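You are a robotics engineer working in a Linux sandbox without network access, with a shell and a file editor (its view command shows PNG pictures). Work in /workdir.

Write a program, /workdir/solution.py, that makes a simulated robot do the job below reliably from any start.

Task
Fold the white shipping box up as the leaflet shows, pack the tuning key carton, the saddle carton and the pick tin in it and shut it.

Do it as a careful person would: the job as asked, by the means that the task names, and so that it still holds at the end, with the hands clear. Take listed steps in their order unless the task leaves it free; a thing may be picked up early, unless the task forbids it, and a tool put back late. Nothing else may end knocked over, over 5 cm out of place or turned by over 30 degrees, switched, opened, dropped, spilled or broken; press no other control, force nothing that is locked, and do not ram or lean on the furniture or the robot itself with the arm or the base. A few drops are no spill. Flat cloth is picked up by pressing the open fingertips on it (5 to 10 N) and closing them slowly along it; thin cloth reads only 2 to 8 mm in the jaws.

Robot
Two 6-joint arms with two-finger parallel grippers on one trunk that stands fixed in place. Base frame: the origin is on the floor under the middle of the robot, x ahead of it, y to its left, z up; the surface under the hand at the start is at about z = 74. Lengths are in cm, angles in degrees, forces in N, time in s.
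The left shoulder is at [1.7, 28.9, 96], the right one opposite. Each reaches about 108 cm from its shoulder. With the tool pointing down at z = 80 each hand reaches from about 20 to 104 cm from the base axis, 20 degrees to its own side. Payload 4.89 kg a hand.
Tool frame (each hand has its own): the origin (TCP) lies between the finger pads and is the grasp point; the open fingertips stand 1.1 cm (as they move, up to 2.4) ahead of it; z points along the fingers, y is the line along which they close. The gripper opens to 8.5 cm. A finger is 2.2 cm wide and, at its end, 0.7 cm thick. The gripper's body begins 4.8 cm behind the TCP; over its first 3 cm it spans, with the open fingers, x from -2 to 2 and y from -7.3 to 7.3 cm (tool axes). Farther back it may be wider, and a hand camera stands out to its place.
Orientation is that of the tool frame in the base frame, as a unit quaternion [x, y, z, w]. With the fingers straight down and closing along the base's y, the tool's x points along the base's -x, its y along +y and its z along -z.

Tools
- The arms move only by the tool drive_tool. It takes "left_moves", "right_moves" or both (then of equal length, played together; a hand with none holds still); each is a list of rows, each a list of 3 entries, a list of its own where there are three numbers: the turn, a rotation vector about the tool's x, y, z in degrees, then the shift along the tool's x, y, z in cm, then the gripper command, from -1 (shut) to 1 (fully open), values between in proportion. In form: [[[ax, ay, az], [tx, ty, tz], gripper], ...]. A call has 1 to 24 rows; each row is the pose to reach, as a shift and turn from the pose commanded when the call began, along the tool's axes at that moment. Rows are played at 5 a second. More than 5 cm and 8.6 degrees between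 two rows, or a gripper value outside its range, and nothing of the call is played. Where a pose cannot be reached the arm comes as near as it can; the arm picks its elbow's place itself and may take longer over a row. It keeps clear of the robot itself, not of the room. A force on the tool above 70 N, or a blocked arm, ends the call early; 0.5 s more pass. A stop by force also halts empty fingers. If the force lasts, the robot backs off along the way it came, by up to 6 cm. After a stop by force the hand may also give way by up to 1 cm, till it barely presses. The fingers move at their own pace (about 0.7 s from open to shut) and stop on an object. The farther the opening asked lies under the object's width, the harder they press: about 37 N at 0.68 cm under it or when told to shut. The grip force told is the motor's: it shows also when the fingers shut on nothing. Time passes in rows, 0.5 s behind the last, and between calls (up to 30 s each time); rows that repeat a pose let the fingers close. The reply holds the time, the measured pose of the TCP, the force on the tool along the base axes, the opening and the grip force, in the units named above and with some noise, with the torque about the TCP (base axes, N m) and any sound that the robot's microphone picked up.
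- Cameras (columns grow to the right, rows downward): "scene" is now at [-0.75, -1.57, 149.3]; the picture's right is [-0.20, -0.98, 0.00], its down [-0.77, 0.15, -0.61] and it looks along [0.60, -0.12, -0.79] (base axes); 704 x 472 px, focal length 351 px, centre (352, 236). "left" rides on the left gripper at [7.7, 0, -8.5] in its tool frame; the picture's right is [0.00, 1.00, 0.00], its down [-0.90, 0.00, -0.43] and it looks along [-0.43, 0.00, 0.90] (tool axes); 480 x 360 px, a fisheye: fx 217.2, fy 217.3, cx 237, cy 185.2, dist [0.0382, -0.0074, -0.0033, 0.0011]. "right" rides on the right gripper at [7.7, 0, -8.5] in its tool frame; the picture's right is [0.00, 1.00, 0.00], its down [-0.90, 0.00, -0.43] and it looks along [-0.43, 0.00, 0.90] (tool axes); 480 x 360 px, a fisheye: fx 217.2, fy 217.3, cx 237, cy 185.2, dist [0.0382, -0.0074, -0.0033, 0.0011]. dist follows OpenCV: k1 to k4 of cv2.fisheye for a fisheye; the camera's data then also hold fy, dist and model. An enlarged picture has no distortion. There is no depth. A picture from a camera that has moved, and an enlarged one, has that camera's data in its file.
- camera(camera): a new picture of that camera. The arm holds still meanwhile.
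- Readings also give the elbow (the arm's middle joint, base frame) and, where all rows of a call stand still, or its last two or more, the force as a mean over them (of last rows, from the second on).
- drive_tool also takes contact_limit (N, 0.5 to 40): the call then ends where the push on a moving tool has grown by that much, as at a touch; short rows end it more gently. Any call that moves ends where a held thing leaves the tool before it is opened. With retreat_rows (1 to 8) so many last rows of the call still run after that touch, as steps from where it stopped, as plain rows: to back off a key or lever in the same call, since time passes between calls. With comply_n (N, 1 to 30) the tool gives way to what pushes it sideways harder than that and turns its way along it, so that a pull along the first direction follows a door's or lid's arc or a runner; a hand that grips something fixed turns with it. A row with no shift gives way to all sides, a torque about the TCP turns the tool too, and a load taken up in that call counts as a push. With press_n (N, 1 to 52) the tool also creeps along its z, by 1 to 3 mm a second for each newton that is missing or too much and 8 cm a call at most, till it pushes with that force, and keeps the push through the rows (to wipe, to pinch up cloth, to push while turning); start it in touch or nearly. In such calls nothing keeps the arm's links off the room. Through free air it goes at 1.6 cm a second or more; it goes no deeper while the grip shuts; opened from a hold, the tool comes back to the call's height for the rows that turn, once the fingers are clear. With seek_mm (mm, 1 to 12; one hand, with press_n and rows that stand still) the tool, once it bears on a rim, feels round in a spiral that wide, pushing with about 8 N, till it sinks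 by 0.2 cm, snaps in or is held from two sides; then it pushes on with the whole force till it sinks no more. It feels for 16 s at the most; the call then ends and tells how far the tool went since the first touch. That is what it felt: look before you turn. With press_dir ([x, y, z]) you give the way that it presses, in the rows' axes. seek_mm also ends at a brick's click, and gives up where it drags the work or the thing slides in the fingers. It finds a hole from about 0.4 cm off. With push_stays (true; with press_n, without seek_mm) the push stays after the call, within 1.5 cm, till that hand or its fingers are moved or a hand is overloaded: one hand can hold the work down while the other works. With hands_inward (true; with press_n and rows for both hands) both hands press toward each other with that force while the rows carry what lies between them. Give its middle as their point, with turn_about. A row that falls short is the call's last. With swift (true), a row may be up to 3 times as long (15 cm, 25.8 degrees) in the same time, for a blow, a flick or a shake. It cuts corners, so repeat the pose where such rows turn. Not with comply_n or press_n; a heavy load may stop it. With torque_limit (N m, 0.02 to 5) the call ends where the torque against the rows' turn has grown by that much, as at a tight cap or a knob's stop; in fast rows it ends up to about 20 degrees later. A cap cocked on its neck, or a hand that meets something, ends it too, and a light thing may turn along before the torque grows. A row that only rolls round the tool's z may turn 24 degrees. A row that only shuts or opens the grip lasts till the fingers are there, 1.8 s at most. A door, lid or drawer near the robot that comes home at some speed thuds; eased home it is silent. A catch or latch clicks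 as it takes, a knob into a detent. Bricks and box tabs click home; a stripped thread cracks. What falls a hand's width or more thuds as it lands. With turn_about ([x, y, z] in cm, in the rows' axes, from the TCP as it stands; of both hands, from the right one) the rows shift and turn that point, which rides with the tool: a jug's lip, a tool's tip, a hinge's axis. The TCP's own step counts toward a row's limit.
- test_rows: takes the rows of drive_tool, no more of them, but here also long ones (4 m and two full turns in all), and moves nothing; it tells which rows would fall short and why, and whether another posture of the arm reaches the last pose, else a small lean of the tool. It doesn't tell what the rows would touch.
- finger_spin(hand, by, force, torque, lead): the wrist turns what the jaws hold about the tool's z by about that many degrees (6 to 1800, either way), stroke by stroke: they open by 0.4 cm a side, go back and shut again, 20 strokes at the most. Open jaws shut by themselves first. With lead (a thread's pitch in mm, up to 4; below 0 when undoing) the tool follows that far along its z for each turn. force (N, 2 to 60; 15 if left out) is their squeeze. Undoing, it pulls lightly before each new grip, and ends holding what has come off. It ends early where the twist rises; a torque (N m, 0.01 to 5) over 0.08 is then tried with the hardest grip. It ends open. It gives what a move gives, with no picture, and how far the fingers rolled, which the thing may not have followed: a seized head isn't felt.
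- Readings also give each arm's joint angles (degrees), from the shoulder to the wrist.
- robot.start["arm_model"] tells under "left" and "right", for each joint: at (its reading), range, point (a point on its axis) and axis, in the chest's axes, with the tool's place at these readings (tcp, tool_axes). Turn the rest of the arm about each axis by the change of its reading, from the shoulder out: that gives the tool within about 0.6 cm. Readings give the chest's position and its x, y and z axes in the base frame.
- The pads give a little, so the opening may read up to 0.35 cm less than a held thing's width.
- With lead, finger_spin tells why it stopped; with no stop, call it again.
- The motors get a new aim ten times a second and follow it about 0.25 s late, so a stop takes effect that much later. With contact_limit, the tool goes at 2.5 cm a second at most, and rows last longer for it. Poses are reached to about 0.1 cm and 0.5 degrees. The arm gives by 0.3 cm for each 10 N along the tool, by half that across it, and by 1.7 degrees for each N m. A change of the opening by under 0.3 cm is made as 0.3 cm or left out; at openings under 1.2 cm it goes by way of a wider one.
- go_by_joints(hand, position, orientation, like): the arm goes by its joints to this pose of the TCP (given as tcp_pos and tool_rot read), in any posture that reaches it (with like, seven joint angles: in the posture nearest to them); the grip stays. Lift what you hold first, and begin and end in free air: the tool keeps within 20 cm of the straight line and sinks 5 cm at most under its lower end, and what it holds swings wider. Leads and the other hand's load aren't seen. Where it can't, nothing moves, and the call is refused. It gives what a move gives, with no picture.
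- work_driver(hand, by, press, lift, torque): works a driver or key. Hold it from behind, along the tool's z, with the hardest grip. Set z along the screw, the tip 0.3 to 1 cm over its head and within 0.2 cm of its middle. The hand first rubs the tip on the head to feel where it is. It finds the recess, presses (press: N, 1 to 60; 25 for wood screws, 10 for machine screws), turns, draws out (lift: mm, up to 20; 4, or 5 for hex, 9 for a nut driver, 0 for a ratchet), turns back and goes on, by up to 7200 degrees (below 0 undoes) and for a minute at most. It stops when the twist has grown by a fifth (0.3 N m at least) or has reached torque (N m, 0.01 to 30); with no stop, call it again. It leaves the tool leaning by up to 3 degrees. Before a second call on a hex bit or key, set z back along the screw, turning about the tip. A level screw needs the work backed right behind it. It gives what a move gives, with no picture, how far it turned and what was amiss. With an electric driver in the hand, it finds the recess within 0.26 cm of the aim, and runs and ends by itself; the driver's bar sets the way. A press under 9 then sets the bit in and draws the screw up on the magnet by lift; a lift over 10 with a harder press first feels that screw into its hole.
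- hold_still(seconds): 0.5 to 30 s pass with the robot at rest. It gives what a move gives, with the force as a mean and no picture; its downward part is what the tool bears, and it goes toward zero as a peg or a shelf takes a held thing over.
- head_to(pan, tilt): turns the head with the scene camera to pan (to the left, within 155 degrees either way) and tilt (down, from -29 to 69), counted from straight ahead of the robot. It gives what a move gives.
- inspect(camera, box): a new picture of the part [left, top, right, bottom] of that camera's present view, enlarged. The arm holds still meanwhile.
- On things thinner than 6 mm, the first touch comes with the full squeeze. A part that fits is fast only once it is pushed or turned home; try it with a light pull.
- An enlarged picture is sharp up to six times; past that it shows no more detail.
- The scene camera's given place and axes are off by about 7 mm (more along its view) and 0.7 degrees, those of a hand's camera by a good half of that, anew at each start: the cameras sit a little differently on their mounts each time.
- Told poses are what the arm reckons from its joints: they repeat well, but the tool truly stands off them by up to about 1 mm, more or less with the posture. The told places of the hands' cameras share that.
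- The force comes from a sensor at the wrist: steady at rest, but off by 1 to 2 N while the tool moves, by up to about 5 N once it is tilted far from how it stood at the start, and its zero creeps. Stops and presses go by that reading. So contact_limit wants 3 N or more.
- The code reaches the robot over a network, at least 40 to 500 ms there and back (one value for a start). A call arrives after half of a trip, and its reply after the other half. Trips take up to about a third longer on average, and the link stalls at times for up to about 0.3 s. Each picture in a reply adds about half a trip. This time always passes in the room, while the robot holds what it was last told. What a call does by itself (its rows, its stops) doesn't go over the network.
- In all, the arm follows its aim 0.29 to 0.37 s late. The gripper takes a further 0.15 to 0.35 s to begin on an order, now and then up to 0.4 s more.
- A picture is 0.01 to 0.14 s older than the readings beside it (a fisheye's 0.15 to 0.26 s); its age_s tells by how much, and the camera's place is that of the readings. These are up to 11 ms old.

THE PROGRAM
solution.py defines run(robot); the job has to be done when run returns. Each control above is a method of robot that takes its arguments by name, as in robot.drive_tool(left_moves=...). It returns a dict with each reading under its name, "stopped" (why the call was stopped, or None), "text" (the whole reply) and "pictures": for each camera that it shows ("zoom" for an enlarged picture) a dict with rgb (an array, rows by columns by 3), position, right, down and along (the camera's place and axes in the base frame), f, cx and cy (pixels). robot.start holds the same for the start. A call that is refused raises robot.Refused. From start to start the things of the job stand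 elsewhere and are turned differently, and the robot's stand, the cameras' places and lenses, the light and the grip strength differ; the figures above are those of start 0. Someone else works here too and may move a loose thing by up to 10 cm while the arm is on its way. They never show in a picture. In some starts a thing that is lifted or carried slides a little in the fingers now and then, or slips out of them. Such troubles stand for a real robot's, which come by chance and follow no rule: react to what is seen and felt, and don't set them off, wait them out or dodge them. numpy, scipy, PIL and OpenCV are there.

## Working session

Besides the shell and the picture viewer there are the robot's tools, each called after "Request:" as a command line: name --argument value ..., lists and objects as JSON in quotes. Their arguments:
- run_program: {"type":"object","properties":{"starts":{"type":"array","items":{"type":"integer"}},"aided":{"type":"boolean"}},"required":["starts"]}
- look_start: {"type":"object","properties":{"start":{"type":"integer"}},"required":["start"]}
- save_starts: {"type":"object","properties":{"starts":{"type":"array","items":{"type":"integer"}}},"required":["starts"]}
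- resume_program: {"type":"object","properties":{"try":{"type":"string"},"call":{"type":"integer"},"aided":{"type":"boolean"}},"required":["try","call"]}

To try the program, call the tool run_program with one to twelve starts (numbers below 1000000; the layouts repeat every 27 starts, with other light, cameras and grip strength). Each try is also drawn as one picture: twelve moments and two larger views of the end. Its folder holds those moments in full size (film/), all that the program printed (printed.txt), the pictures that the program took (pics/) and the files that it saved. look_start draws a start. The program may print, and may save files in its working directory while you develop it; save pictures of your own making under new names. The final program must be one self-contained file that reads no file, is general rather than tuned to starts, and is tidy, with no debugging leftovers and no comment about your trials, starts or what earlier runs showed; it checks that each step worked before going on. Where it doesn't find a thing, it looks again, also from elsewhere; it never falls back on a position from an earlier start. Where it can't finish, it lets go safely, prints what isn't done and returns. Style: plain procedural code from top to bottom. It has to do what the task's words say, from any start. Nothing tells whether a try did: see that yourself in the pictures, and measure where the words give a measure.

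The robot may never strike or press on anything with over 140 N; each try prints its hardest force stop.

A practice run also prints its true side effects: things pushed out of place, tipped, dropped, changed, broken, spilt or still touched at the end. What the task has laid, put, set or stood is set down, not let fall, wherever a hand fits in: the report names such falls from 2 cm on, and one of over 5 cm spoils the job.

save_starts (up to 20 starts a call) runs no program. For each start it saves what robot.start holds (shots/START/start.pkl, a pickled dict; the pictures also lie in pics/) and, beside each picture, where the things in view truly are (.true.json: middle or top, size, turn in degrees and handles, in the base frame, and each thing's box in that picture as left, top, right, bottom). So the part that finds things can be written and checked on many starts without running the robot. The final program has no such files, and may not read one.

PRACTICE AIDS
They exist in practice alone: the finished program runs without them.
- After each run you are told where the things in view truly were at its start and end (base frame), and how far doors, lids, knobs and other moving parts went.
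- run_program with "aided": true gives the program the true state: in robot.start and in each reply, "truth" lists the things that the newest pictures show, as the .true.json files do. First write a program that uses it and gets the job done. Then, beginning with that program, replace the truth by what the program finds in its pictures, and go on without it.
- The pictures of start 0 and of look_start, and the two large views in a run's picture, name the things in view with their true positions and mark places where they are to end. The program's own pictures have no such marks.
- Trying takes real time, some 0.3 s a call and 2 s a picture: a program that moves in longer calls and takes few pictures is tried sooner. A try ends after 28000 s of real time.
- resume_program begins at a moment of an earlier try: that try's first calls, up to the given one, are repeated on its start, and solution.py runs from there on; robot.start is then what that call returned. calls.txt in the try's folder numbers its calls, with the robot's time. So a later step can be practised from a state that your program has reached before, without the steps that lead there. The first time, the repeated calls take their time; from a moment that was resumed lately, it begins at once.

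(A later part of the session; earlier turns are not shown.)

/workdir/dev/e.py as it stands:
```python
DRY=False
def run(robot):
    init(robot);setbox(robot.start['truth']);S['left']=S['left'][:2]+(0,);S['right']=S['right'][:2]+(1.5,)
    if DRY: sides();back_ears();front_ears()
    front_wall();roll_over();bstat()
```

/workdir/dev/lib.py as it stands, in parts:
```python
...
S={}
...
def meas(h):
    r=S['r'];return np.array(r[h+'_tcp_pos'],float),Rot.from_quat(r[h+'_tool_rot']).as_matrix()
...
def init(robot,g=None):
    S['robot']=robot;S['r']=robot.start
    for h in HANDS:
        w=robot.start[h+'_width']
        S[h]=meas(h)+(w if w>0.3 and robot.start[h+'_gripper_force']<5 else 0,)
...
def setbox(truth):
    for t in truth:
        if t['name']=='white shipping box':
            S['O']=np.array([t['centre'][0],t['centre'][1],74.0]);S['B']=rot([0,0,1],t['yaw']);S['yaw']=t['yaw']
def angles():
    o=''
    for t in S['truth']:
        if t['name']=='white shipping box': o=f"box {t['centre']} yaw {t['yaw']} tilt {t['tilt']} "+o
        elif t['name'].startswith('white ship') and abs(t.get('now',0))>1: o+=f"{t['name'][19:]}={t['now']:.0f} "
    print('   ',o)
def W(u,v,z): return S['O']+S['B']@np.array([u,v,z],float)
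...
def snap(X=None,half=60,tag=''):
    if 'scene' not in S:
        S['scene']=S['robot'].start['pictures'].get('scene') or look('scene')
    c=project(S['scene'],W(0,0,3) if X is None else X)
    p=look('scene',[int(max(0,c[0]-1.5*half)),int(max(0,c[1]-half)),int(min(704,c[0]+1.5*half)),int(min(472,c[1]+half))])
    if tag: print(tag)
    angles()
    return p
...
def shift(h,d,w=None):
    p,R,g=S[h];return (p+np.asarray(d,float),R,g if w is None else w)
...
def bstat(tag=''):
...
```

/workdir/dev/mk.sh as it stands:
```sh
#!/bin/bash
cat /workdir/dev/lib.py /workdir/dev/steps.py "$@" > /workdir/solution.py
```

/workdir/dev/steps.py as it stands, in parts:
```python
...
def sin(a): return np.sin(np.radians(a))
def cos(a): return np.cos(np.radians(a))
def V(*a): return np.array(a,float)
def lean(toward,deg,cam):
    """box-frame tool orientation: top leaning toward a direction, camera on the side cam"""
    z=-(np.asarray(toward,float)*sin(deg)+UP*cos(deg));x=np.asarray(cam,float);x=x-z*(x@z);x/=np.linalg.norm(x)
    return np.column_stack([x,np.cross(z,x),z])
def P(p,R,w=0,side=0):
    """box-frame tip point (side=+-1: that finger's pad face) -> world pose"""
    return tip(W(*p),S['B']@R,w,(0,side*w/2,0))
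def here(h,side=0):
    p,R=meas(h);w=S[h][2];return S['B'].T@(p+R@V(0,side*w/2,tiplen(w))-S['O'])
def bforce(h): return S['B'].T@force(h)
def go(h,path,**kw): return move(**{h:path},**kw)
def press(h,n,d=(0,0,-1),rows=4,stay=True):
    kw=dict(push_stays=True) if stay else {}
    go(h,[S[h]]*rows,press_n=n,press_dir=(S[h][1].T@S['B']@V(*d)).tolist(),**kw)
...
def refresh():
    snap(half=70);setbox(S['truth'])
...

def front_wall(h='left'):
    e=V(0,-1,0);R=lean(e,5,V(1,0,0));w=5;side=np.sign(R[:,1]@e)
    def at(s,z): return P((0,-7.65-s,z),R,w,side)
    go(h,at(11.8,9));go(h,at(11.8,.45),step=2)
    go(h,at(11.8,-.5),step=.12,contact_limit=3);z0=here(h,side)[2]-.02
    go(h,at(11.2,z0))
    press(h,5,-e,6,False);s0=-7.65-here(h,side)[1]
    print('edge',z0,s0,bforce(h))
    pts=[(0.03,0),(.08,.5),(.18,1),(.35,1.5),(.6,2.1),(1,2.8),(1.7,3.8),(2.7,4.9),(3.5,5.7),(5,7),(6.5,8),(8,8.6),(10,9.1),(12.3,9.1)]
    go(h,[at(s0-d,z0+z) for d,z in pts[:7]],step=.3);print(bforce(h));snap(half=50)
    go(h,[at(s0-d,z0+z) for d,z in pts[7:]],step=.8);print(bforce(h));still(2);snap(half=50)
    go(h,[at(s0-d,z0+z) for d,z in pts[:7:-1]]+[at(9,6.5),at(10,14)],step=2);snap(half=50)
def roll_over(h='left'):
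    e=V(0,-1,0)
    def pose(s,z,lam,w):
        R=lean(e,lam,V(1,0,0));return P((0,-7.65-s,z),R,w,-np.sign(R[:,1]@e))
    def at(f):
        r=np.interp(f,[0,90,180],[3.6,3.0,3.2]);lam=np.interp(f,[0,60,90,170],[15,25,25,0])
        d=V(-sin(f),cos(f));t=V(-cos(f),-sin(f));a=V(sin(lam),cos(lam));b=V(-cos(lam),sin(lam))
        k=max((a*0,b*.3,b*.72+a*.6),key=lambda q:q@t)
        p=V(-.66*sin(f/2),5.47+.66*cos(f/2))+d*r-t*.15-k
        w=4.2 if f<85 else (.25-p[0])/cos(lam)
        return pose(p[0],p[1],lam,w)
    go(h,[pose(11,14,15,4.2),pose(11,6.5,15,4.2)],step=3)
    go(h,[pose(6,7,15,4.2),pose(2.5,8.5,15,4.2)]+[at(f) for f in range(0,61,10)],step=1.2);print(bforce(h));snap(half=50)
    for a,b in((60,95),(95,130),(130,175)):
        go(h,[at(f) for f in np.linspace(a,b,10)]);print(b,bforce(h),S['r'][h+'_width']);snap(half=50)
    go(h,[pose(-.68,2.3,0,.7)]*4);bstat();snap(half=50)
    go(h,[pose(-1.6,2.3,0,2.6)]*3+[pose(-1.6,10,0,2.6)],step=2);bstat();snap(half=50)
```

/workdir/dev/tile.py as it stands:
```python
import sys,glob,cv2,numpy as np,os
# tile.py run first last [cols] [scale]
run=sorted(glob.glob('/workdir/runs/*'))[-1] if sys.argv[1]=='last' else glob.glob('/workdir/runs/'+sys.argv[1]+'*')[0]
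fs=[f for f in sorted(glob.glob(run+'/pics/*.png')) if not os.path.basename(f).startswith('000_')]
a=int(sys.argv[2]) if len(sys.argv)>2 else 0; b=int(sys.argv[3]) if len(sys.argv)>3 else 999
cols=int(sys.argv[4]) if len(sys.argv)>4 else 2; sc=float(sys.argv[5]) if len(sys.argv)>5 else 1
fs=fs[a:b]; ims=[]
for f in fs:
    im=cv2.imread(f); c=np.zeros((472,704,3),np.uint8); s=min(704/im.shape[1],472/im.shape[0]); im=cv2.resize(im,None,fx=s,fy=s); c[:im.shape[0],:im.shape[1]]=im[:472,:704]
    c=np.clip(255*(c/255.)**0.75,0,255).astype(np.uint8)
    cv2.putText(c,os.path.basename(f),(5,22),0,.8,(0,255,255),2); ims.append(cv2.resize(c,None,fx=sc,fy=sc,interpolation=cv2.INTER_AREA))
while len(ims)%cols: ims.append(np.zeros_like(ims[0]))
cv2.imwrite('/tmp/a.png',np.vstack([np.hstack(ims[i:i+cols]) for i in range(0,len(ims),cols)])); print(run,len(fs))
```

Request:
resume_program --try "018_start1" --call 85 --aided true

```text
start 1: the program ran to its end; ended at 231 s after 26 calls; force stops 0; side effects: po box is still touched; picture: runs/019_start1/film.png
truly, at the start (base frame, cm): white shipping box middle [58.8, -9.7, 74.1], turned 172.0 degrees; tuning key carton middle [43.0, 4.2, 75.2], turned 114.0 degrees; white shipping box inside top [58.8, -9.9, 74.3], turned 172.0 degrees; saddle carton middle [67.4, 16.8, 75.0], turned 165.0 degrees; pick tin middle [78.7, 15.8, 74.9], turned -1.0 degrees; folded yellow t-shirt middle [55.2, 35.5, 77.1], turned -89.0 degrees; folded yellow t-shirt middle [55.5, 35.9, 75.0], turned -91.0 degrees; white shipping box inner wall middle [61.0, 6.4, 74.1], turned to -0.0 degrees (shut 90.0, open 0.0); white shipping box wall top middle [60.6, 3.5, 74.1], turned to -0.0 degrees (shut 90.0, open 0.0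); white shipping box back wall middle [57.5, -19.9, 74.1], turned to -0.0 degrees (shut 90.0, open 0.0); white shipping box right back ear middle [46.8, -18.4, 74.1], turned to 0.0 degrees (shut 90.0, open 0.0); white shipping box front wall middle [60.2, 0.5, 74.1], turned to -0.0 degrees (shut 90.0, open 0.0); white shipping box right front ear middle [49.5, 1.9, 74.1], turned to -0.0 degrees (shut 90.0, open 0.0); white shipping box lid middle [56.2, -29.6, 74.1], turned to 0.0 degrees (shut 90.0, open 0.0); white shipping box right lid wing middle [46.5, -28.7, 74.1], turned to 0.0 degrees (shut 90.0, open 0.0); white shipping box right side middle [48.1, -8.3, 74.1], turned to -0.0 degrees (shut 90.0, open 0.0)
truly, at the end (base frame, cm): white shipping box middle [51.0, -18.1, 74.1], turned 171.0 degrees; tuning key carton middle [42.6, 4.3, 75.2], turned 111.0 degrees; white shipping box inside top [51.0, -18.3, 74.3], turned 171.0 degrees; saddle carton middle [67.4, 16.8, 75.0], turned 165.0 degrees; pick tin middle [78.7, 15.8, 74.9], turned -1.0 degrees; white shipping box back wall middle [49.3, -28.3, 74.1], turned to 0.0 degrees (shut 90.0, open 0.0); white shipping box left back ear middle [55.5, -26.6, 77.3], turned to 84.0 degrees (shut 90.0, open 0.0); white shipping box right back ear middle [43.9, -25.2, 77.3], turned to 73.9 degrees (shut 90.0, open 0.0); white shipping box left side middle [59.5, -19.5, 76.8], turned to 79.2 degrees (shut 90.0, open 0.0); white shipping box right side middle [42.4, -16.7, 76.8], turned to 78.5 degrees (shut 90.0, open 0.0); white shipping box right front ear middle [46.5, -9.6, 77.3], turned to 83.9 degrees (shut 90.0, open 0.0); white shipping box left front ear middle [57.9, -11.5, 77.3], turned to 84.5 degrees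 (shut 90.0, open 0.0); white shipping box front wall middle [52.7, -7.9, 74.2], turned to 0.3 degrees (shut 90.0, open 0.0); white shipping box wall top middle [53.2, -5.0, 74.3], turned to 14.1 degrees (shut 90.0, open 0.0); white shipping box inner wall middle [53.6, -2.2, 74.9], turned to -1.2 degrees (shut 90.0, open 0.0); white shipping box lid middle [47.7, -38.0, 74.1], turned to -0.0 degrees (shut 90.0, open 0.0)
truly, parts that move: white shipping box inner wall turns from 90 (shut) to 0 (open) degrees: -0 at the start, -1.3 to 15 on the way, -1.2 at the end; white shipping box wall top turns from 90 (shut) to 0 (open) degrees: -0 at the start, -0 to 25.3 on the way, 14.1 at the end; white shipping box back wall turns from 90 (shut) to 0 (open) degrees: -0 at the start, -0 to -0 on the way, 0 at the end; white shipping box right back ear turns from 90 (shut) to 0 (open) degrees: 0 at the start, -0.9 to 146.4 on the way, 73.9 at the end; white shipping box front wall turns from 90 (shut) to 0 (open) degrees: -0 at the start, -0 to 2.3 on the way, 0.3 at the end; white shipping box right front ear turns from 90 (shut) to 0 (open) degrees: -0 at the start, -0.9 to 145.2 on the way, 83.9 at the end; white shipping box lid turns from 90 (shut) to 0 (open) degrees: 0 at the start, 0 to 0 on the way, -0 at the end; white shipping box right lid wing turns from 90 (shut) to 0 (open) degrees: 0 at the start, 0 to 0 on the way, 0 at the end
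edge 0.010746426964839201 10.96153811827322 [-0.32 -5.62 -0.2 ]
[ 2.06 -7.88  2.3 ]
    box [51.0, -18.1, 74.1] yaw 171.0 tilt 0 inner wall=15 wall top=25 left back ear=84 right back ear=74 front wall=2 left side=79 right side=78 right front ear=84 left front ear=84 
[ 0.42 -0.74 -0.6 ]
    box [51.0, -18.1, 74.1] yaw 171.0 tilt 0 left back ear=84 right back ear=74 left side=79 right side=78 left front ear=84 right front ear=84 wall top=14 inner wall=-1 
    box [51.0, -18.1, 74.1] yaw 171.0 tilt 0 left back ear=84 right back ear=74 left side=79 right side=78 left front ear=84 right front ear=84 inner wall=-1 wall top=14 
[ 0.55 -0.93  0.6 ]
    box [51.0, -18.1, 74.1] yaw 171.0 tilt 0 left back ear=84 right back ear=74 right front ear=84 left front ear=84 left side=79 right side=78 wall top=14 inner wall=-1 
95 [ 0.41 -0.64  0.2 ] 4.15
    box [51.0, -18.1, 74.1] yaw 171.0 tilt 0 left back ear=84 right front ear=84 left front ear=84 right back ear=74 wall top=14 left side=79 right side=78 inner wall=-1 
130 [ 0.74 -0.19  0.4 ] 3.55
    box [51.0, -18.1, 74.1] yaw 171.0 tilt 0 right front ear=84 left front ear=84 left back ear=84 right back ear=74 wall top=14 left side=79 right side=78 inner wall=-1 
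175 [ 0.06 -0.4   0.1 ] 1.37
    box [51.0, -18.1, 74.1] yaw 171.0 tilt 0 right front ear=84 left front ear=84 left back ear=84 right back ear=74 wall top=14 left side=79 right side=78 inner wall=-1 
 | l tip[-0.02 -7.21  2.36] F[ 0.1 -0.1  0.2] w0.7 | r tip[-0.08  3.08  0.8 ] F[ 3.3  0.6 25.3] w1.4  
    box [51.0, -18.1, 74.1] yaw 171.0 tilt 0 right front ear=84 left front ear=84 left back ear=84 right back ear=74 wall top=14 left side=79 inner wall=-1 right side=78 
 | l tip[-0.01 -7.35 10.12] F[-0.2 -0.3 -0.8] w2.6 | r tip[-0.08  3.08  0.8 ] F[ 3.7  0.4 25.7] w1.4  
    box [51.0, -18.1, 74.1] yaw 171.0 tilt 0 left back ear=84 right back ear=74 left side=79 right side=78 right front ear=84 left front ear=84 wall top=14 inner wall=-1 
 | l tip[-0.01 -7.35 10.12] F[-0.2 -0.3 -0.8] w2.6 | r tip[-0.08  3.08  0.8 ] F[ 3.7  0.4 25.7] w1.4
```

```bash
cd /workdir && python3 - <<'E'
s=open('dev/steps.py').read()
a=s.index('def front_wall')
s=s[:a]+'''def front_wall(h='left'):
    e=V(0,-1,0);R=lean(e,5,V(1,0,0));w=5;side=np.sign(R[:,1]@e)
    def at(s,z): return P((0,-7.65-s,z),R,w,side)
    go(h,at(11.8,9));go(h,at(11.8,.45),step=2)
    go(h,at(11.8,-.5),step=.12,contact_limit=3);z0=here(h,side)[2]-.02
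    go(h,at(11.2,z0))
    press(h,5,-e,6,False);s0=-7.65-here(h,side)[1]
    print('edge',z0,s0,bforce(h))
    def arc(a,dr=0): return at(s0-5.55+(5.5+dr)*cos(a),z0+(5.5+dr)*sin(a))
    go(h,[arc(a) for a in np.linspace(0,50,18)]+[arc(50)]*5);print(bforce(h));snap(half=50)
    go(h,[arc(40,.1),arc(30,.4),arc(25,1.5)],step=.5);snap(half=50)
def roll_over(h='left'):
    e=V(0,-1,0)
    def pose(s,z,lam,w):
        R=lean(e,lam,V(1,0,0));return P((0,-7.65-s,z),R,w,-np.sign(R[:,1]@e))
    def at(f):
        r=np.interp(f,[0,90,180],[3.6,3.0,3.2]);lam=np.interp(f,[0,60,90,170],[30,25,25,0])
        d=V(-sin(f),cos(f));t=V(-cos(f),-sin(f));a=V(sin(lam),cos(lam));b=V(-cos(lam),sin(lam))
        k=max((a*0,b*.3,b*.72+a*.6),key=lambda q:q@t)
        p=V(-.66*sin(f/2),5.47+.66*cos(f/2))+d*r-t*.15-k
        w=4.2 if f<85 else (.25-p[0])/cos(lam)
        return pose(p[0],p[1],lam,w)
    go(h,[shift(h,S['B']@V(0,-1,5)),pose(13,6,35,0),pose(13,.4,35,0)],step=2)
    go(h,[pose(11,.4,35,0),pose(10,.9,35,0)]+[pose(9.3*cos(a),9.3*sin(a),35,0) for a in range(15,50,5)],step=.5);print(bforce(h));snap(half=50)
    go(h,[pose(9.2*cos(a),9.2*sin(a),33,np.interp(a,[50,85],[0,4.2])) for a in range(50,91,5)]+[at(f) for f in range(30,61,6)]);print(bforce(h));snap(half=50)
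    for a,b in((60,95),(95,130),(130,175)):
        go(h,[at(f) for f in np.linspace(a,b,10)]);print(b,bforce(h),S['r'][h+'_width']);snap(half=50)
    go(h,[pose(-.68,2.3,0,.7)]*4);bstat();snap(half=50)
    go(h,[pose(-1.6,2.3,0,2.6)]*3+[pose(-1.6,10,0,2.6)],step=2);bstat();snap(half=50)
'''
open('dev/steps.py','w').write(s)
E
dev/mk.sh dev/e.py; python3 dev/dry.py 51 -18 170
```

```text
(51.0, -18.0, 170.0) t=203 calls=72
```

Request:
resume_program --try "018_start1" --call 85 --aided true

```text
start 1: the program ran to its end; ended at 231 s after 25 calls; force stops 0; side effects: po box is still touched; picture: runs/020_start1/film.png
truly, at the start (base frame, cm): white shipping box middle [58.8, -9.7, 74.1], turned 172.0 degrees; tuning key carton middle [43.0, 4.2, 75.2], turned 114.0 degrees; white shipping box inside top [58.8, -9.9, 74.3], turned 172.0 degrees; saddle carton middle [67.4, 16.8, 75.0], turned 165.0 degrees; pick tin middle [78.7, 15.8, 74.9], turned -1.0 degrees; folded yellow t-shirt middle [55.2, 35.5, 77.1], turned -89.0 degrees; folded yellow t-shirt middle [55.5, 35.9, 75.0], turned -91.0 degrees; white shipping box inner wall middle [61.0, 6.4, 74.1], turned to -0.0 degrees (shut 90.0, open 0.0); white shipping box wall top middle [60.6, 3.5, 74.1], turned to -0.0 degrees (shut 90.0, open 0.0); white shipping box back wall middle [57.5, -19.9, 74.1], turned to -0.0 degrees (shut 90.0, open 0.0); white shipping box right back ear middle [46.8, -18.4, 74.1], turned to 0.0 degrees (shut 90.0, open 0.0); white shipping box front wall middle [60.2, 0.5, 74.1], turned to -0.0 degrees (shut 90.0, open 0.0); white shipping box right front ear middle [49.5, 1.9, 74.1], turned to -0.0 degrees (shut 90.0, open 0.0); white shipping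 box lid middle [56.2, -29.6, 74.1], turned to 0.0 degrees (shut 90.0, open 0.0); white shipping box right lid wing middle [46.5, -28.7, 74.1], turned to 0.0 degrees (shut 90.0, open 0.0); white shipping box right side middle [48.1, -8.3, 74.1], turned to -0.0 degrees (shut 90.0, open 0.0)
truly, at the end (base frame, cm): white shipping box middle [51.1, -18.3, 74.1], turned 170.0 degrees; tuning key carton middle [42.6, 4.3, 75.2], turned 111.0 degrees; white shipping box inside top [51.0, -18.4, 74.3], turned 170.0 degrees; saddle carton middle [67.4, 16.8, 75.0], turned 165.0 degrees; pick tin middle [78.7, 15.8, 74.9], turned -1.0 degrees; white shipping box inner wall middle [52.6, -9.3, 80.5], turned to 66.9 degrees (shut 90.0, open 0.0); white shipping box left back ear middle [55.3, -26.7, 77.2], turned to 84.0 degrees (shut 90.0, open 0.0); white shipping box back wall middle [49.4, -28.4, 74.2], turned to 0.1 degrees (shut 90.0, open 0.0); white shipping box right back ear middle [44.0, -25.3, 77.2], turned to 73.9 degrees (shut 90.0, open 0.0); white shipping box wall top middle [52.9, -7.4, 78.6], turned to 25.0 degrees (shut 90.0, open 0.0); white shipping box left side middle [59.5, -19.7, 76.8], turned to 82.3 degrees (shut 90.0, open 0.0); white shipping box right side middle [42.6, -16.8, 76.8], turned to 80.9 degrees (shut 90.0, open 0.0); white shipping box front wall middle [52.6, -9.1, 76.2], turned to 51.3 degrees (shut 90.0, open 0.0); white shipping box right front ear middle [46.7, -9.8, 77.2], turned to 84.0 degrees (shut 90.0, open 0.0); white shipping box lid middle [47.7, -38.1, 74.2], turned to -0.1 degrees (shut 90.0, open 0.0); white shipping box right lid wing middle [38.1, -36.8, 74.2], turned to 0.0 degrees (shut 90.0, open 0.0)
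truly, parts that move: white shipping box inner wall turns from 90 (shut) to 0 (open) degrees: -0 at the start, -0 to 114.9 on the way, 66.9 at the end; white shipping box wall top turns from 90 (shut) to 0 (open) degrees: -0 at the start, -0 to 46.9 on the way, 25 at the end; white shipping box back wall turns from 90 (shut) to 0 (open) degrees: -0 at the start, -0 to 0.1 on the way, 0.1 at the end; white shipping box right back ear turns from 90 (shut) to 0 (open) degrees: 0 at the start, 0 to 73.9 on the way, 73.9 at the end; white shipping box front wall turns from 90 (shut) to 0 (open) degrees: -0 at the start, -0 to 91.5 on the way, 51.3 at the end; white shipping box right front ear turns from 90 (shut) to 0 (open) degrees: -0 at the start, -0 to 99.1 on the way, 84 at the end; white shipping box lid turns from 90 (shut) to 0 (open) degrees: 0 at the start, -0.1 to 0 on the way, -0.1 at the end; white shipping box right lid wing turns from 90 (shut) to 0 (open) degrees: 0 at the start, 0 to 0 on the way, 0 at the end
edge 0.010746426964839201 10.96153811827322 [-0.32 -5.62 -0.2 ]
[ 1.38 -6.77  1.9 ]
    box [51.0, -18.1, 74.1] yaw 171.0 tilt 0 inner wall=15 wall top=31 left back ear=84 right back ear=74 front wall=2 right front ear=84 left side=79 left front ear=84 right side=78 
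    box [51.0, -18.1, 74.1] yaw 171.0 tilt 0 wall top=12 left back ear=84 right back ear=74 left side=79 right side=78 right front ear=84 left front ear=84 
[-0.48 -2.71 -1.4 ]
    box [51.0, -18.4, 74.1] yaw 170.0 tilt 0 inner wall=11 left back ear=84 wall top=44 right back ear=74 front wall=20 left side=79 right side=78 right front ear=84 left front ear=84 
[ 0.3  -1.27  3.6 ]
    box [51.0, -18.4, 74.1] yaw 170.0 tilt 0 inner wall=10 wall top=42 front wall=89 left back ear=84 right back ear=74 right front ear=95 left front ear=94 left side=79 right side=78 
95 [ 1.72 -3.17  6.1 ] 4.25
    box [51.0, -18.4, 74.1] yaw 170.0 tilt 0 wall top=36 inner wall=47 front wall=92 left back ear=84 right front ear=99 right back ear=74 left front ear=97 left side=80 right side=80 
130 [ 3.48 -0.26 18.4 ] 3.55
    box [51.0, -18.4, 74.1] yaw 170.0 tilt 0 wall top=21 inner wall=92 front wall=91 right front ear=93 left back ear=84 left front ear=92 right back ear=74 right side=82 left side=81 
175 [ 3.51 11.69 24.5 ] 2.23
    box [51.1, -18.3, 74.1] yaw 170.0 tilt 0 wall top=35 inner wall=110 front wall=89 right front ear=90 left front ear=90 left back ear=84 right back ear=74 right side=85 left side=85 
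 | l tip[-0.06 -6.7   3.25] F[ 0.8  7.8 16.2] w1.7 ERR 1.1 1d | r tip[-0.1   3.24  0.8 ] F[ 3.1  6.  24. ] w1.4  
    box [51.1, -18.3, 74.1] yaw 170.0 tilt 0 wall top=47 inner wall=115 front wall=90 right front ear=90 left front ear=90 left back ear=84 right back ear=74 right side=86 left side=86 
 | l tip[ 0.03 -7.33 10.05] F[ 0.5 -0.1 -0.8] w2.6 | r tip[-0.1   3.19  0.81] F[ 1.9  3.1 24.1] w1.4  
    box [51.1, -18.3, 74.1] yaw 170.0 tilt 0 inner wall=67 left back ear=84 right back ear=74 wall top=25 left side=82 right side=81 front wall=51 right front ear=84 left front ear=84 
 | l tip[ 0.03 -7.33 10.05] F[ 0.5 -0.1 -0.8] w2.6 | r tip[-0.1   3.19  0.81] F[ 1.9  3.1 24.1] w1.4
```

```bash
cd /workdir && python3 dev/tile.py last 0 12 3 0.7
```

```text
/workdir/runs/020_start1 11
```

View /tmp/a.png

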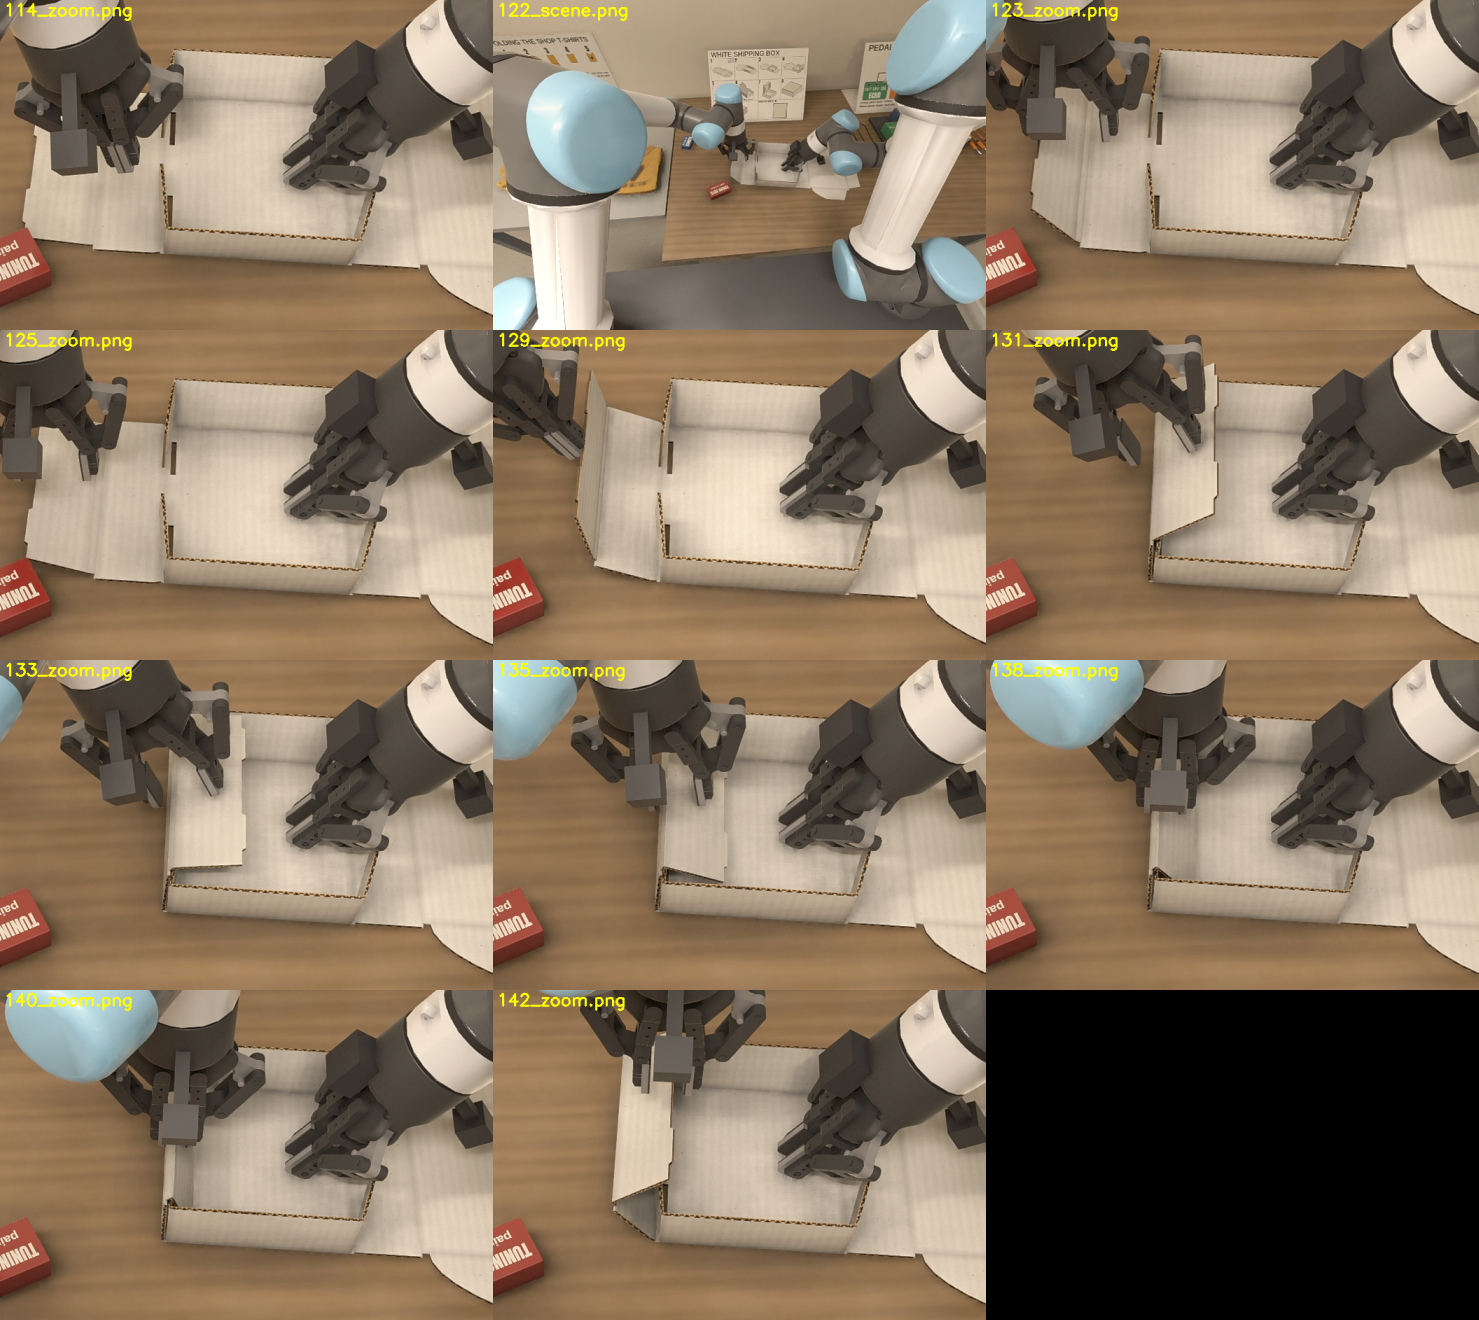

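```bash
cd /workdir && sed -n 84,112p runs/020_start1/calls.txt | tr '\n' ';'; python3 - <<'E'
s=open('dev/steps.py').read()
s=s.replace("""    for a,b in((60,95),(95,130),(130,175)):
        go(h,[at(f) for f in np.linspace(a,b,10)]);print(b,bforce(h),S['r'][h+'_width']);snap(half=50)
    go(h,[pose(-.68,2.3,0,.7)]*4);bstat();snap(half=50)
    go(h,[pose(-1.6,2.3,0,2.6)]*3+[pose(-1.6,10,0,2.6)],step=2);bstat();snap(half=50)
""","""    refresh();sd=-np.sign(lean(e,0,V(1,0,0))[:,1]@e)
    for a in range(60,140,15):
        go(h,[at(f) for f in np.linspace(a,a+15,4)]+[at(a+15)]*3);print(a+15,'F',bforce(h),'T',S['B'].T@S['r'][h+'_wrist_torque'],S['r'][h+'_width'],S['r'][h+'_gripper_force'],'in',here(h,sd),'out',here(h,-sd),'err',meas(h)[0]-S[h][0]);snap(W(0,-6,4),half=25)
""")
open('dev/steps.py','w').write(s)
s=open('dev/lib.py').read()
s=s.replace("{t['now']:.0f} ","{t['now']:.1f} ")
open('dev/lib.py','w').write(s)
E
cat > dev/e.py <<'E'
DRY=False
def run(robot):
    init(robot);setbox(robot.start['truth']);S['left']=S['left'][:2]+(0,);S['right']=S['right'][:2]+(1.5,)
    R=lean(V(0,-1,0),10,V(1,0,0));h='left'
    go(h,[P((4.6,-7.7,9),R),P((4.6,-7.7,6.3),R)],step=2)
    for z in(5.9,5.7,5.5,5.3,5.1):
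        go(h,[P((4.6,-7.7,z),R)]*3);print(z,bforce(h),here(h));snap(half=40)
    go(h,P((4.6,-7.7,10),R))
    front_wall();roll_over();bstat()
E
dev/mk.sh dev/e.py
```

```text
84 186.3 s drive_tool;85 186.4 s inspect;86 187.7 s drive_tool;87 189.6 s drive_tool;88 191.4 s drive_tool;89 192.4 s drive_tool;90 194.5 s drive_tool;91 199.9 s drive_tool;92 200.0 s camera;93 200.3 s inspect;94 202.8 s drive_tool;95 202.9 s inspect;96 205.8 s drive_tool;97 211.2 s drive_tool;98 211.4 s inspect;99 215.3 s drive_tool;100 215.4 s inspect;101 218.3 s drive_tool;102 218.5 s inspect;103 221.4 s drive_tool;104 221.5 s inspect;105 225.4 s drive_tool;106 225.6 s inspect;107 227.3 s drive_tool;108 227.4 s inspect;109 230.8 s drive_tool;110 230.9 s inspect;
```

Request:
resume_program --try "018_start1" --call 85 --aided true

```text
start 1: the program ran to its end; ended at 242 s after 40 calls; force stops 0; side effects: po box is still touched; po box front is still touched; po box inner is still touched; picture: runs/021_start1/film.png
truly, at the start (base frame, cm): white shipping box middle [58.8, -9.7, 74.1], turned 172.0 degrees; tuning key carton middle [43.0, 4.2, 75.2], turned 114.0 degrees; white shipping box inside top [58.8, -9.9, 74.3], turned 172.0 degrees; saddle carton middle [67.4, 16.8, 75.0], turned 165.0 degrees; pick tin middle [78.7, 15.8, 74.9], turned -1.0 degrees; folded yellow t-shirt middle [55.2, 35.5, 77.1], turned -89.0 degrees; folded yellow t-shirt middle [55.5, 35.9, 75.0], turned -91.0 degrees; white shipping box inner wall middle [61.0, 6.4, 74.1], turned to -0.0 degrees (shut 90.0, open 0.0); white shipping box wall top middle [60.6, 3.5, 74.1], turned to -0.0 degrees (shut 90.0, open 0.0); white shipping box back wall middle [57.5, -19.9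, 74.1], turned to -0.0 degrees (shut 90.0, open 0.0); white shipping box right back ear middle [46.8, -18.4, 74.1], turned to 0.0 degrees (shut 90.0, open 0.0); white shipping box front wall middle [60.2, 0.5, 74.1], turned to -0.0 degrees (shut 90.0, open 0.0); white shipping box right front ear middle [49.5, 1.9, 74.1], turned to -0.0 degrees (shut 90.0, open 0.0); white shipping box lid middle [56.2, -29.6, 74.1], turned to 0.0 degrees (shut 90.0, open 0.0); white shipping box right lid wing middle [46.5, -28.7, 74.1], turned to 0.0 degrees (shut 90.0, open 0.0); white shipping box right side middle [48.1, -8.3, 74.1], turned to -0.0 degrees (shut 90.0, open 0.0)
truly, at the end (base frame, cm): white shipping box middle [51.0, -18.3, 74.1], turned 171.0 degrees; tuning key carton middle [42.6, 4.3, 75.2], turned 111.0 degrees; white shipping box inside top [51.0, -18.5, 74.3], turned 171.0 degrees; saddle carton middle [67.4, 16.8, 75.0], turned 165.0 degrees; pick tin middle [78.7, 15.8, 74.9], turned -1.0 degrees; white shipping box wall top middle [52.3, -10.9, 79.7], turned to 45.0 degrees (shut 90.0, open 0.0); white shipping box inner wall middle [52.0, -12.7, 77.9], turned to 97.3 degrees (shut 90.0, open 0.0); white shipping box front wall middle [52.3, -10.7, 76.8], turned to 88.4 degrees (shut 90.0, open 0.0); white shipping box right front ear middle [46.9, -10.2, 77.0], turned to 89.4 degrees (shut 90.0, open 0.0); white shipping box left back ear middle [55.2, -26.7, 77.0], turned to 84.0 degrees (shut 90.0, open 0.0); white shipping box back wall middle [49.4, -28.5, 74.1], turned to 0.0 degrees (shut 90.0, open 0.0); white shipping box right back ear middle [44.2, -25.4, 77.0], turned to 73.9 degrees (shut 90.0, open 0.0); white shipping box right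 side middle [42.8, -17.0, 76.8], turned to 85.3 degrees (shut 90.0, open 0.0); white shipping box left side middle [59.3, -19.7, 76.8], turned to 85.3 degrees (shut 90.0, open 0.0); white shipping box lid middle [47.8, -38.2, 74.2], turned to -0.0 degrees (shut 90.0, open 0.0); white shipping box right lid wing middle [38.1, -36.9, 74.2], turned to 0.0 degrees (shut 90.0, open 0.0)
truly, parts that move: white shipping box inner wall turns from 90 (shut) to 0 (open) degrees: -0 at the start, -0 to 97.3 on the way, 97.3 at the end; white shipping box wall top turns from 90 (shut) to 0 (open) degrees: -0 at the start, -0 to 51 on the way, 45 at the end; white shipping box back wall turns from 90 (shut) to 0 (open) degrees: -0 at the start, -0 to -0 on the way, 0 at the end; white shipping box right back ear turns from 90 (shut) to 0 (open) degrees: 0 at the start, 0 to 73.9 on the way, 73.9 at the end; white shipping box front wall turns from 90 (shut) to 0 (open) degrees: -0 at the start, -0 to 93 on the way, 88.4 at the end; white shipping box right front ear turns from 90 (shut) to 0 (open) degrees: -0 at the start, -0 to 107 on the way, 89.4 at the end; white shipping box lid turns from 90 (shut) to 0 (open) degrees: 0 at the start, 0 to 0 on the way, -0 at the end; white shipping box right lid wing turns from 90 (shut) to 0 (open) degrees: 0 at the start, 0 to 0 on the way, 0 at the end
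80.9 left side=79.2 right front ear=82.6 left front ear=84.4 
[ 0.29 -1.17  3.7 ]
    box [51.0, -18.4, 74.1] yaw 171.0 tilt 0 wall top=41.4 inner wall=9.4 front wall=90.8 left back ear=84.0 right back ear=73.9 right front ear=96.8 right side=79.6 left side=79.1 
    box [51.0, -18.4, 74.1] yaw 171.0 tilt 0 wall top=41.4 inner wall=9.4 front wall=90.8 left back ear=84.0 right back ear=73.9 right front ear=96.8 right side=79.6 left side=79.1 
75 F [ 3.02 -3.07  3.8 ] T [ 0.19  0.1  -0.06] 4.25 0.6 in [-0.05 -4.27  7.1 ] out [-0.04 -8.06  5.29] err [ 0.05 -0.02  0.13]
    box [51.0, -18.4, 74.1] yaw 171.0 tilt 0 wall top=50.9 inner wall=11.6 front wall=93.0 left back ear=84.0 right back ear=73.9 right front ear=105.9 right side=79.5 left side=79.3 
90 F [ 1.95 -3.34  8.5 ] T [ 0.32  0.06 -0.05] 4.27 1.9 in [-0.04 -4.16  6.53] out [-0.03 -7.85  4.75] err [ 0.04 -0.02  0.41]
    box [51.0, -18.4, 74.1] yaw 171.0 tilt 0 wall top=51.0 inner wall=22.1 front wall=93.0 left back ear=84.0 right back ear=73.9 right front ear=107.0 right side=80.3 left side=80.2 
105 F [ 5.38 -1.98 14.1 ] T [ 0.45  0.02 -0.06] 4.15 3.6 in [-0.05 -4.04  5.89] out [-0.04 -7.76  4.45] err [ 0.03 -0.1   0.62]
    box [51.0, -18.3, 74.1] yaw 171.0 tilt 0 wall top=38.4 inner wall=50.7 front wall=92.5 left back ear=84.0 right back ear=73.9 right front ear=105.4 right side=80.9 left side=80.9 
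120 F [ 5.62 -0.93 24.2 ] T [ 0.61 -0.02 -0.05] 3.96 8.5 in [-0.08 -4.05  5.61] out [-0.09 -7.58  4.52] err [ 0.03 -0.26  1.15]
    box [51.0, -18.3, 74.1] yaw 171.0 tilt 0 wall top=32.7 inner wall=63.0 front wall=92.1 left back ear=84.0 right back ear=73.9 right front ear=103.9 right side=81.7 left side=81.7 
135 F [ 6.08 -2.58 30.5 ] T [ 0.47 -0.09 -0.26] 3.55 10.2 in [-0.08 -4.47  5.13] out [-0.08 -7.61  4.46] err [ 0.03 -0.24  1.46]
    box [51.0, -18.3, 74.1] yaw 171.0 tilt 0 wall top=26.0 inner wall=80.6 front wall=91.4 left back ear=84.0 right front ear=100.4 right back ear=73.9 right side=83.4 left side=83.5 
150 F [-1.87 -1.   -0.4 ] T [-0.11  0.   -0.09] 2.81 6.5 in [-0.06 -5.24  3.28] out [-0.06 -7.82  3.  ] err [0. 0. 0.]
    box [51.0, -18.3, 74.1] yaw 171.0 tilt 0 wall top=45.0 inner wall=97.2 front wall=88.4 right front ear=89.4 left back ear=84.0 right back ear=73.9 right side=85.3 left side=85.3 
 | l tip[-0.06 -6.53  3.15] F[-1.9 -1.  -0.4] w2.8 | r tip[-0.03  2.86  0.8 ] F[ 2.1  6.8 24.4] w1.4  stopped in row 5 (left hand): the held thing left the tool; the commanded pose is now the
```

```bash
cd /workdir && cut -c1-260 runs/021_start1/printed.txt | head -18; python3 dev/tile.py last 10 17 3 0.7
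```

```text
5.9 [-0.64 -0.41  1.1 ] [ 4.65 -7.72  5.9 ]
    box [51.0, -18.0, 74.1] yaw 171.0 tilt 0 right front ear=83.8 left back ear=84.0 right back ear=73.9 left side=79.2 right side=78.6 
5.7 [-1.96 -0.41  4.6 ] [ 4.59 -7.64  5.84]
    box [51.0, -18.0, 74.1] yaw 171.0 tilt 0 right front ear=84.5 left back ear=84.0 right back ear=73.9 left side=79.2 right side=79.3 
5.5 [-2.95 -0.57  6.2 ] [ 4.49 -7.68  5.77]
    box [51.0, -18.0, 74.1] yaw 171.0 tilt 0 right front ear=84.3 left back ear=84.0 right back ear=73.9 right side=80.4 left side=79.2 
5.3 [-1.06 -0.37  2.2 ] [ 4.62 -7.67  5.38]
    box [51.0, -18.0, 74.1] yaw 171.0 tilt 0 right front ear=83.0 left back ear=84.0 right back ear=73.9 right side=87.7 left side=79.2 
5.1 [-1.01 -0.67  2.9 ] [ 4.6  -7.66  5.21]
    box [51.0, -18.0, 74.1] yaw 171.0 tilt 0 right front ear=82.9 right back ear=73.9 left back ear=84.0 right side=90.2 left side=79.2 
edge 0.01618035232622674 10.99964174310164 [-0.8  -3.27 -0.7 ]
[ 0.73 -7.17  2.1 ]
    box [51.0, -18.1, 74.1] yaw 171.0 tilt 0 inner wall=14.9 wall top=29.2 left back ear=84.0 right back ear=73.9 front wall=2.8 right front ear=82.6 right side=80.9 left side=79.2 left front ear=84.5 
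    box [51.0, -18.1, 74.1] yaw 171.0 tilt 0 wall top=11.2 left back ear=84.0 right back ear=73.9 right side=80.9 left side=79.2 right front ear=82.6 left front ear=84.5 
[ 0.5  -3.16 -0.6 ]
    box [51.0, -18.4, 74.1] yaw 171.0 tilt 0 inner wall=12.2 left back ear=84.0 right back ear=73.9 wall top=43.9 front wall=19.5 right side=80.9 left side=79.2 right front ear=82.6 left front ear=84.4 
[ 0.29 -1.17  3.7 ]
    box [51.0, -18.4, 74.1] yaw 171.0 tilt 0 wall top=41.4 inner wall=9.4 front wall=90.8 left back ear=84.0 right back ear=73.9 right front ear=96.8 right side=79.6 left side=79.1 
/workdir/runs/021_start1 7
```

View /tmp/a.png

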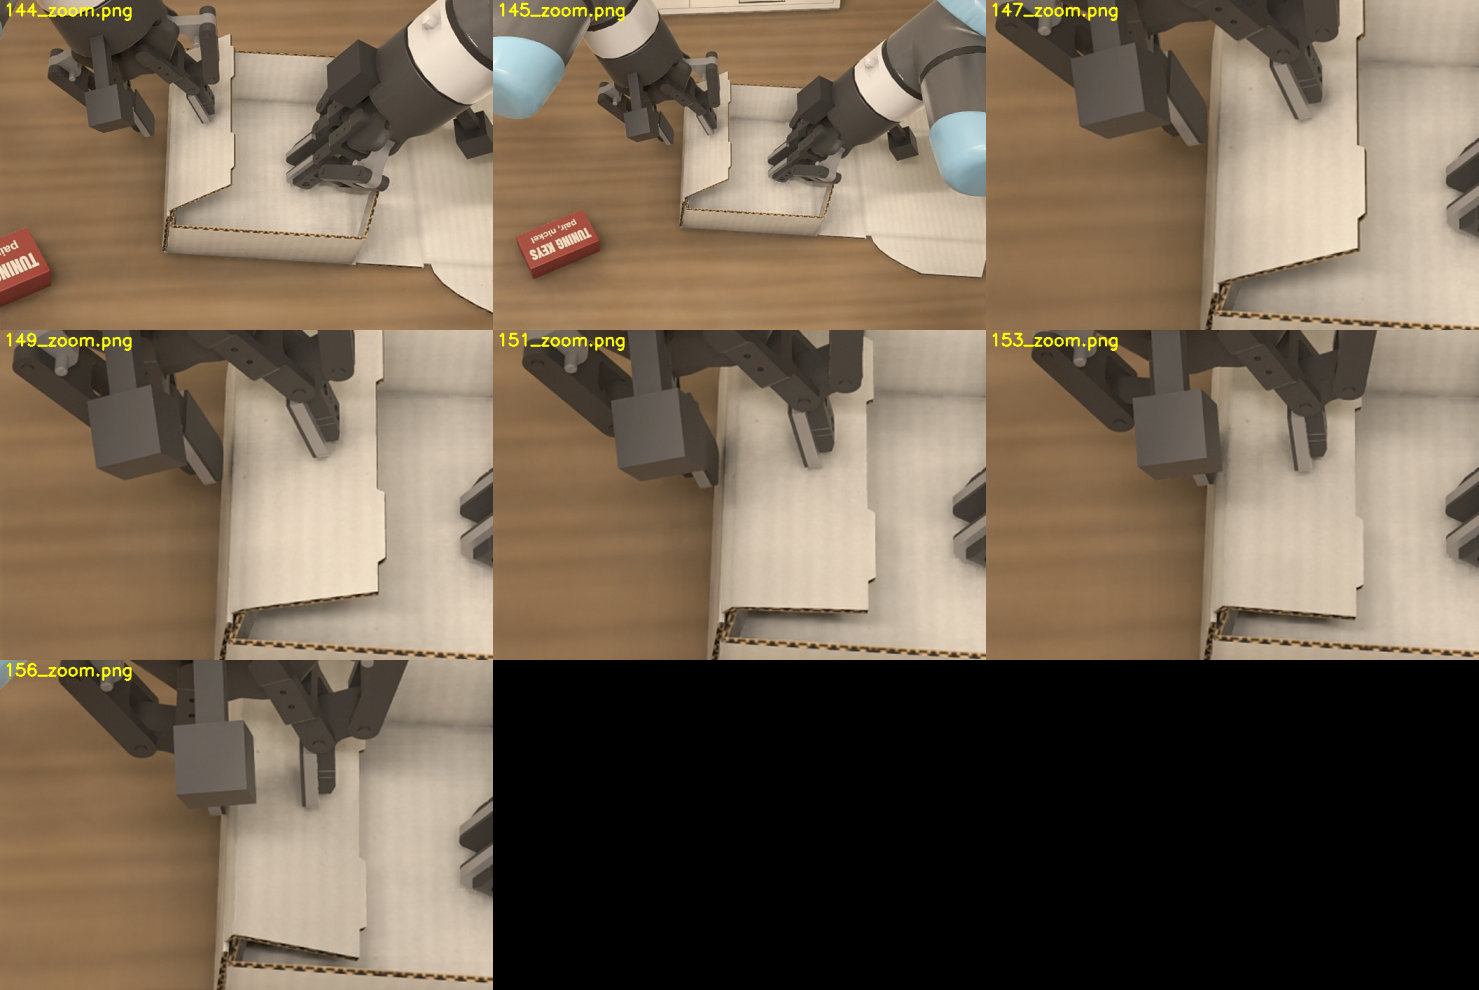

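```bash
cd /workdir
python3 - <<'E'
import json,glob
for s in range(27):
    t=json.load(open(glob.glob(f'/workdir/shots/{s}/pics/*scene.true.json')[0]))
    t=t if isinstance(t,list) else t.get('things',t)
    o=f'{s}: '
    for x in t:
        if x['name'] in('white shipping box','tuning key carton','saddle carton','pick tin'): o+=f"{x['name'][:4]} {x['centre'][0]:.0f},{x['centre'][1]:.0f},{x['yaw']:.0f} | "
    print(o)
E
```

```text
0: whit 59,-22,139 | tuni 64,5,-39 | sadd 49,4,115 | pick 78,16,-131 | 
1: whit 59,-10,172 | tuni 43,4,114 | sadd 67,17,165 | pick 79,16,-1 | 
2: whit 66,-18,49 | tuni 51,12,18 | sadd 84,1,84 | pick 78,12,86 | 
3: whit 74,-13,167 | tuni 62,7,110 | sadd 82,15,3 | pick 92,8,133 | 
4: whit 52,-14,-150 | tuni 54,12,115 | sadd 65,10,-106 | pick 74,11,-135 | 
5: whit 60,-7,117 | tuni 62,20,5 | sadd 78,17,-30 | pick 76,27,-115 | 
6: whit 59,-13,106 | tuni 62,9,98 | sadd 70,9,173 | pick 83,3,80 | 
7: whit 61,-23,-174 | tuni 49,-1,-155 | sadd 63,2,-17 | pick 73,-1,91 | 
8: whit 68,-28,179 | tuni 50,-2,162 | sadd 67,-1,-142 | pick 92,-2,-28 | 
9: whit 68,-19,138 | tuni 64,5,-51 | sadd 75,7,55 | pick 89,0,179 | 
10: whit 49,-9,130 | tuni 89,13,93 | sadd 59,17,164 | pick 69,6,-94 | 
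11: whit 54,-26,172 | tuni 43,-6,-64 | sadd 78,-6,-2 | pick 69,0,97 | 
12: whit 65,-22,122 | tuni 50,4,-148 | sadd 60,4,53 | pick 75,6,-124 | 
13: whit 56,-12,149 | tuni 55,16,-9 | sadd 69,18,157 | pick 80,12,-26 | 
14: whit 64,-7,171 | tuni 58,14,46 | sadd 93,16,-165 | pick 82,16,103 | 
15: whit 71,-11,165 | tuni 68,16,166 | sadd 85,12,-126 | pick 94,15,73 | 
16: whit 57,-11,111 | tuni 54,9,-51 | sadd 93,11,166 | pick 76,9,102 | 
17: whit 54,-10,-168 | tuni 61,12,-171 | sadd 89,10,-143 | pick 75,10,-127 | 
18: whit 60,-18,154 | tuni 46,8,-152 | sadd 56,8,-47 | pick 68,5,166 | 
19: whit 61,-8,179 | tuni 75,22,-102 | sadd 44,10,65 | pick 55,16,-12 | 
20: whit 64,-13,83 | tuni 69,10,-20 | sadd 96,13,6 | pick 86,13,116 | 
21: whit 70,-1,169 | tuni 69,22,-164 | sadd 82,23,-125 | pick 96,14,67 | 
22: whit 56,-14,126 | tuni 41,12,-39 | sadd 66,9,69 | pick 79,7,106 | 
23: whit 63,-18,122 | tuni 53,2,-160 | sadd 90,-3,-97 | pick 81,1,-91 | 
24: whit 60,-3,-158 | tuni 71,22,134 | sadd 55,23,-41 | pick 89,18,92 | 
25: whit 62,-6,153 | tuni 61,19,23 | sadd 90,22,-128 | pick 79,20,148 | 
26: whit 61,-15,77 | tuni 57,6,105 | sadd 83,-3,-56 | pick 84,6,-150 | 
```

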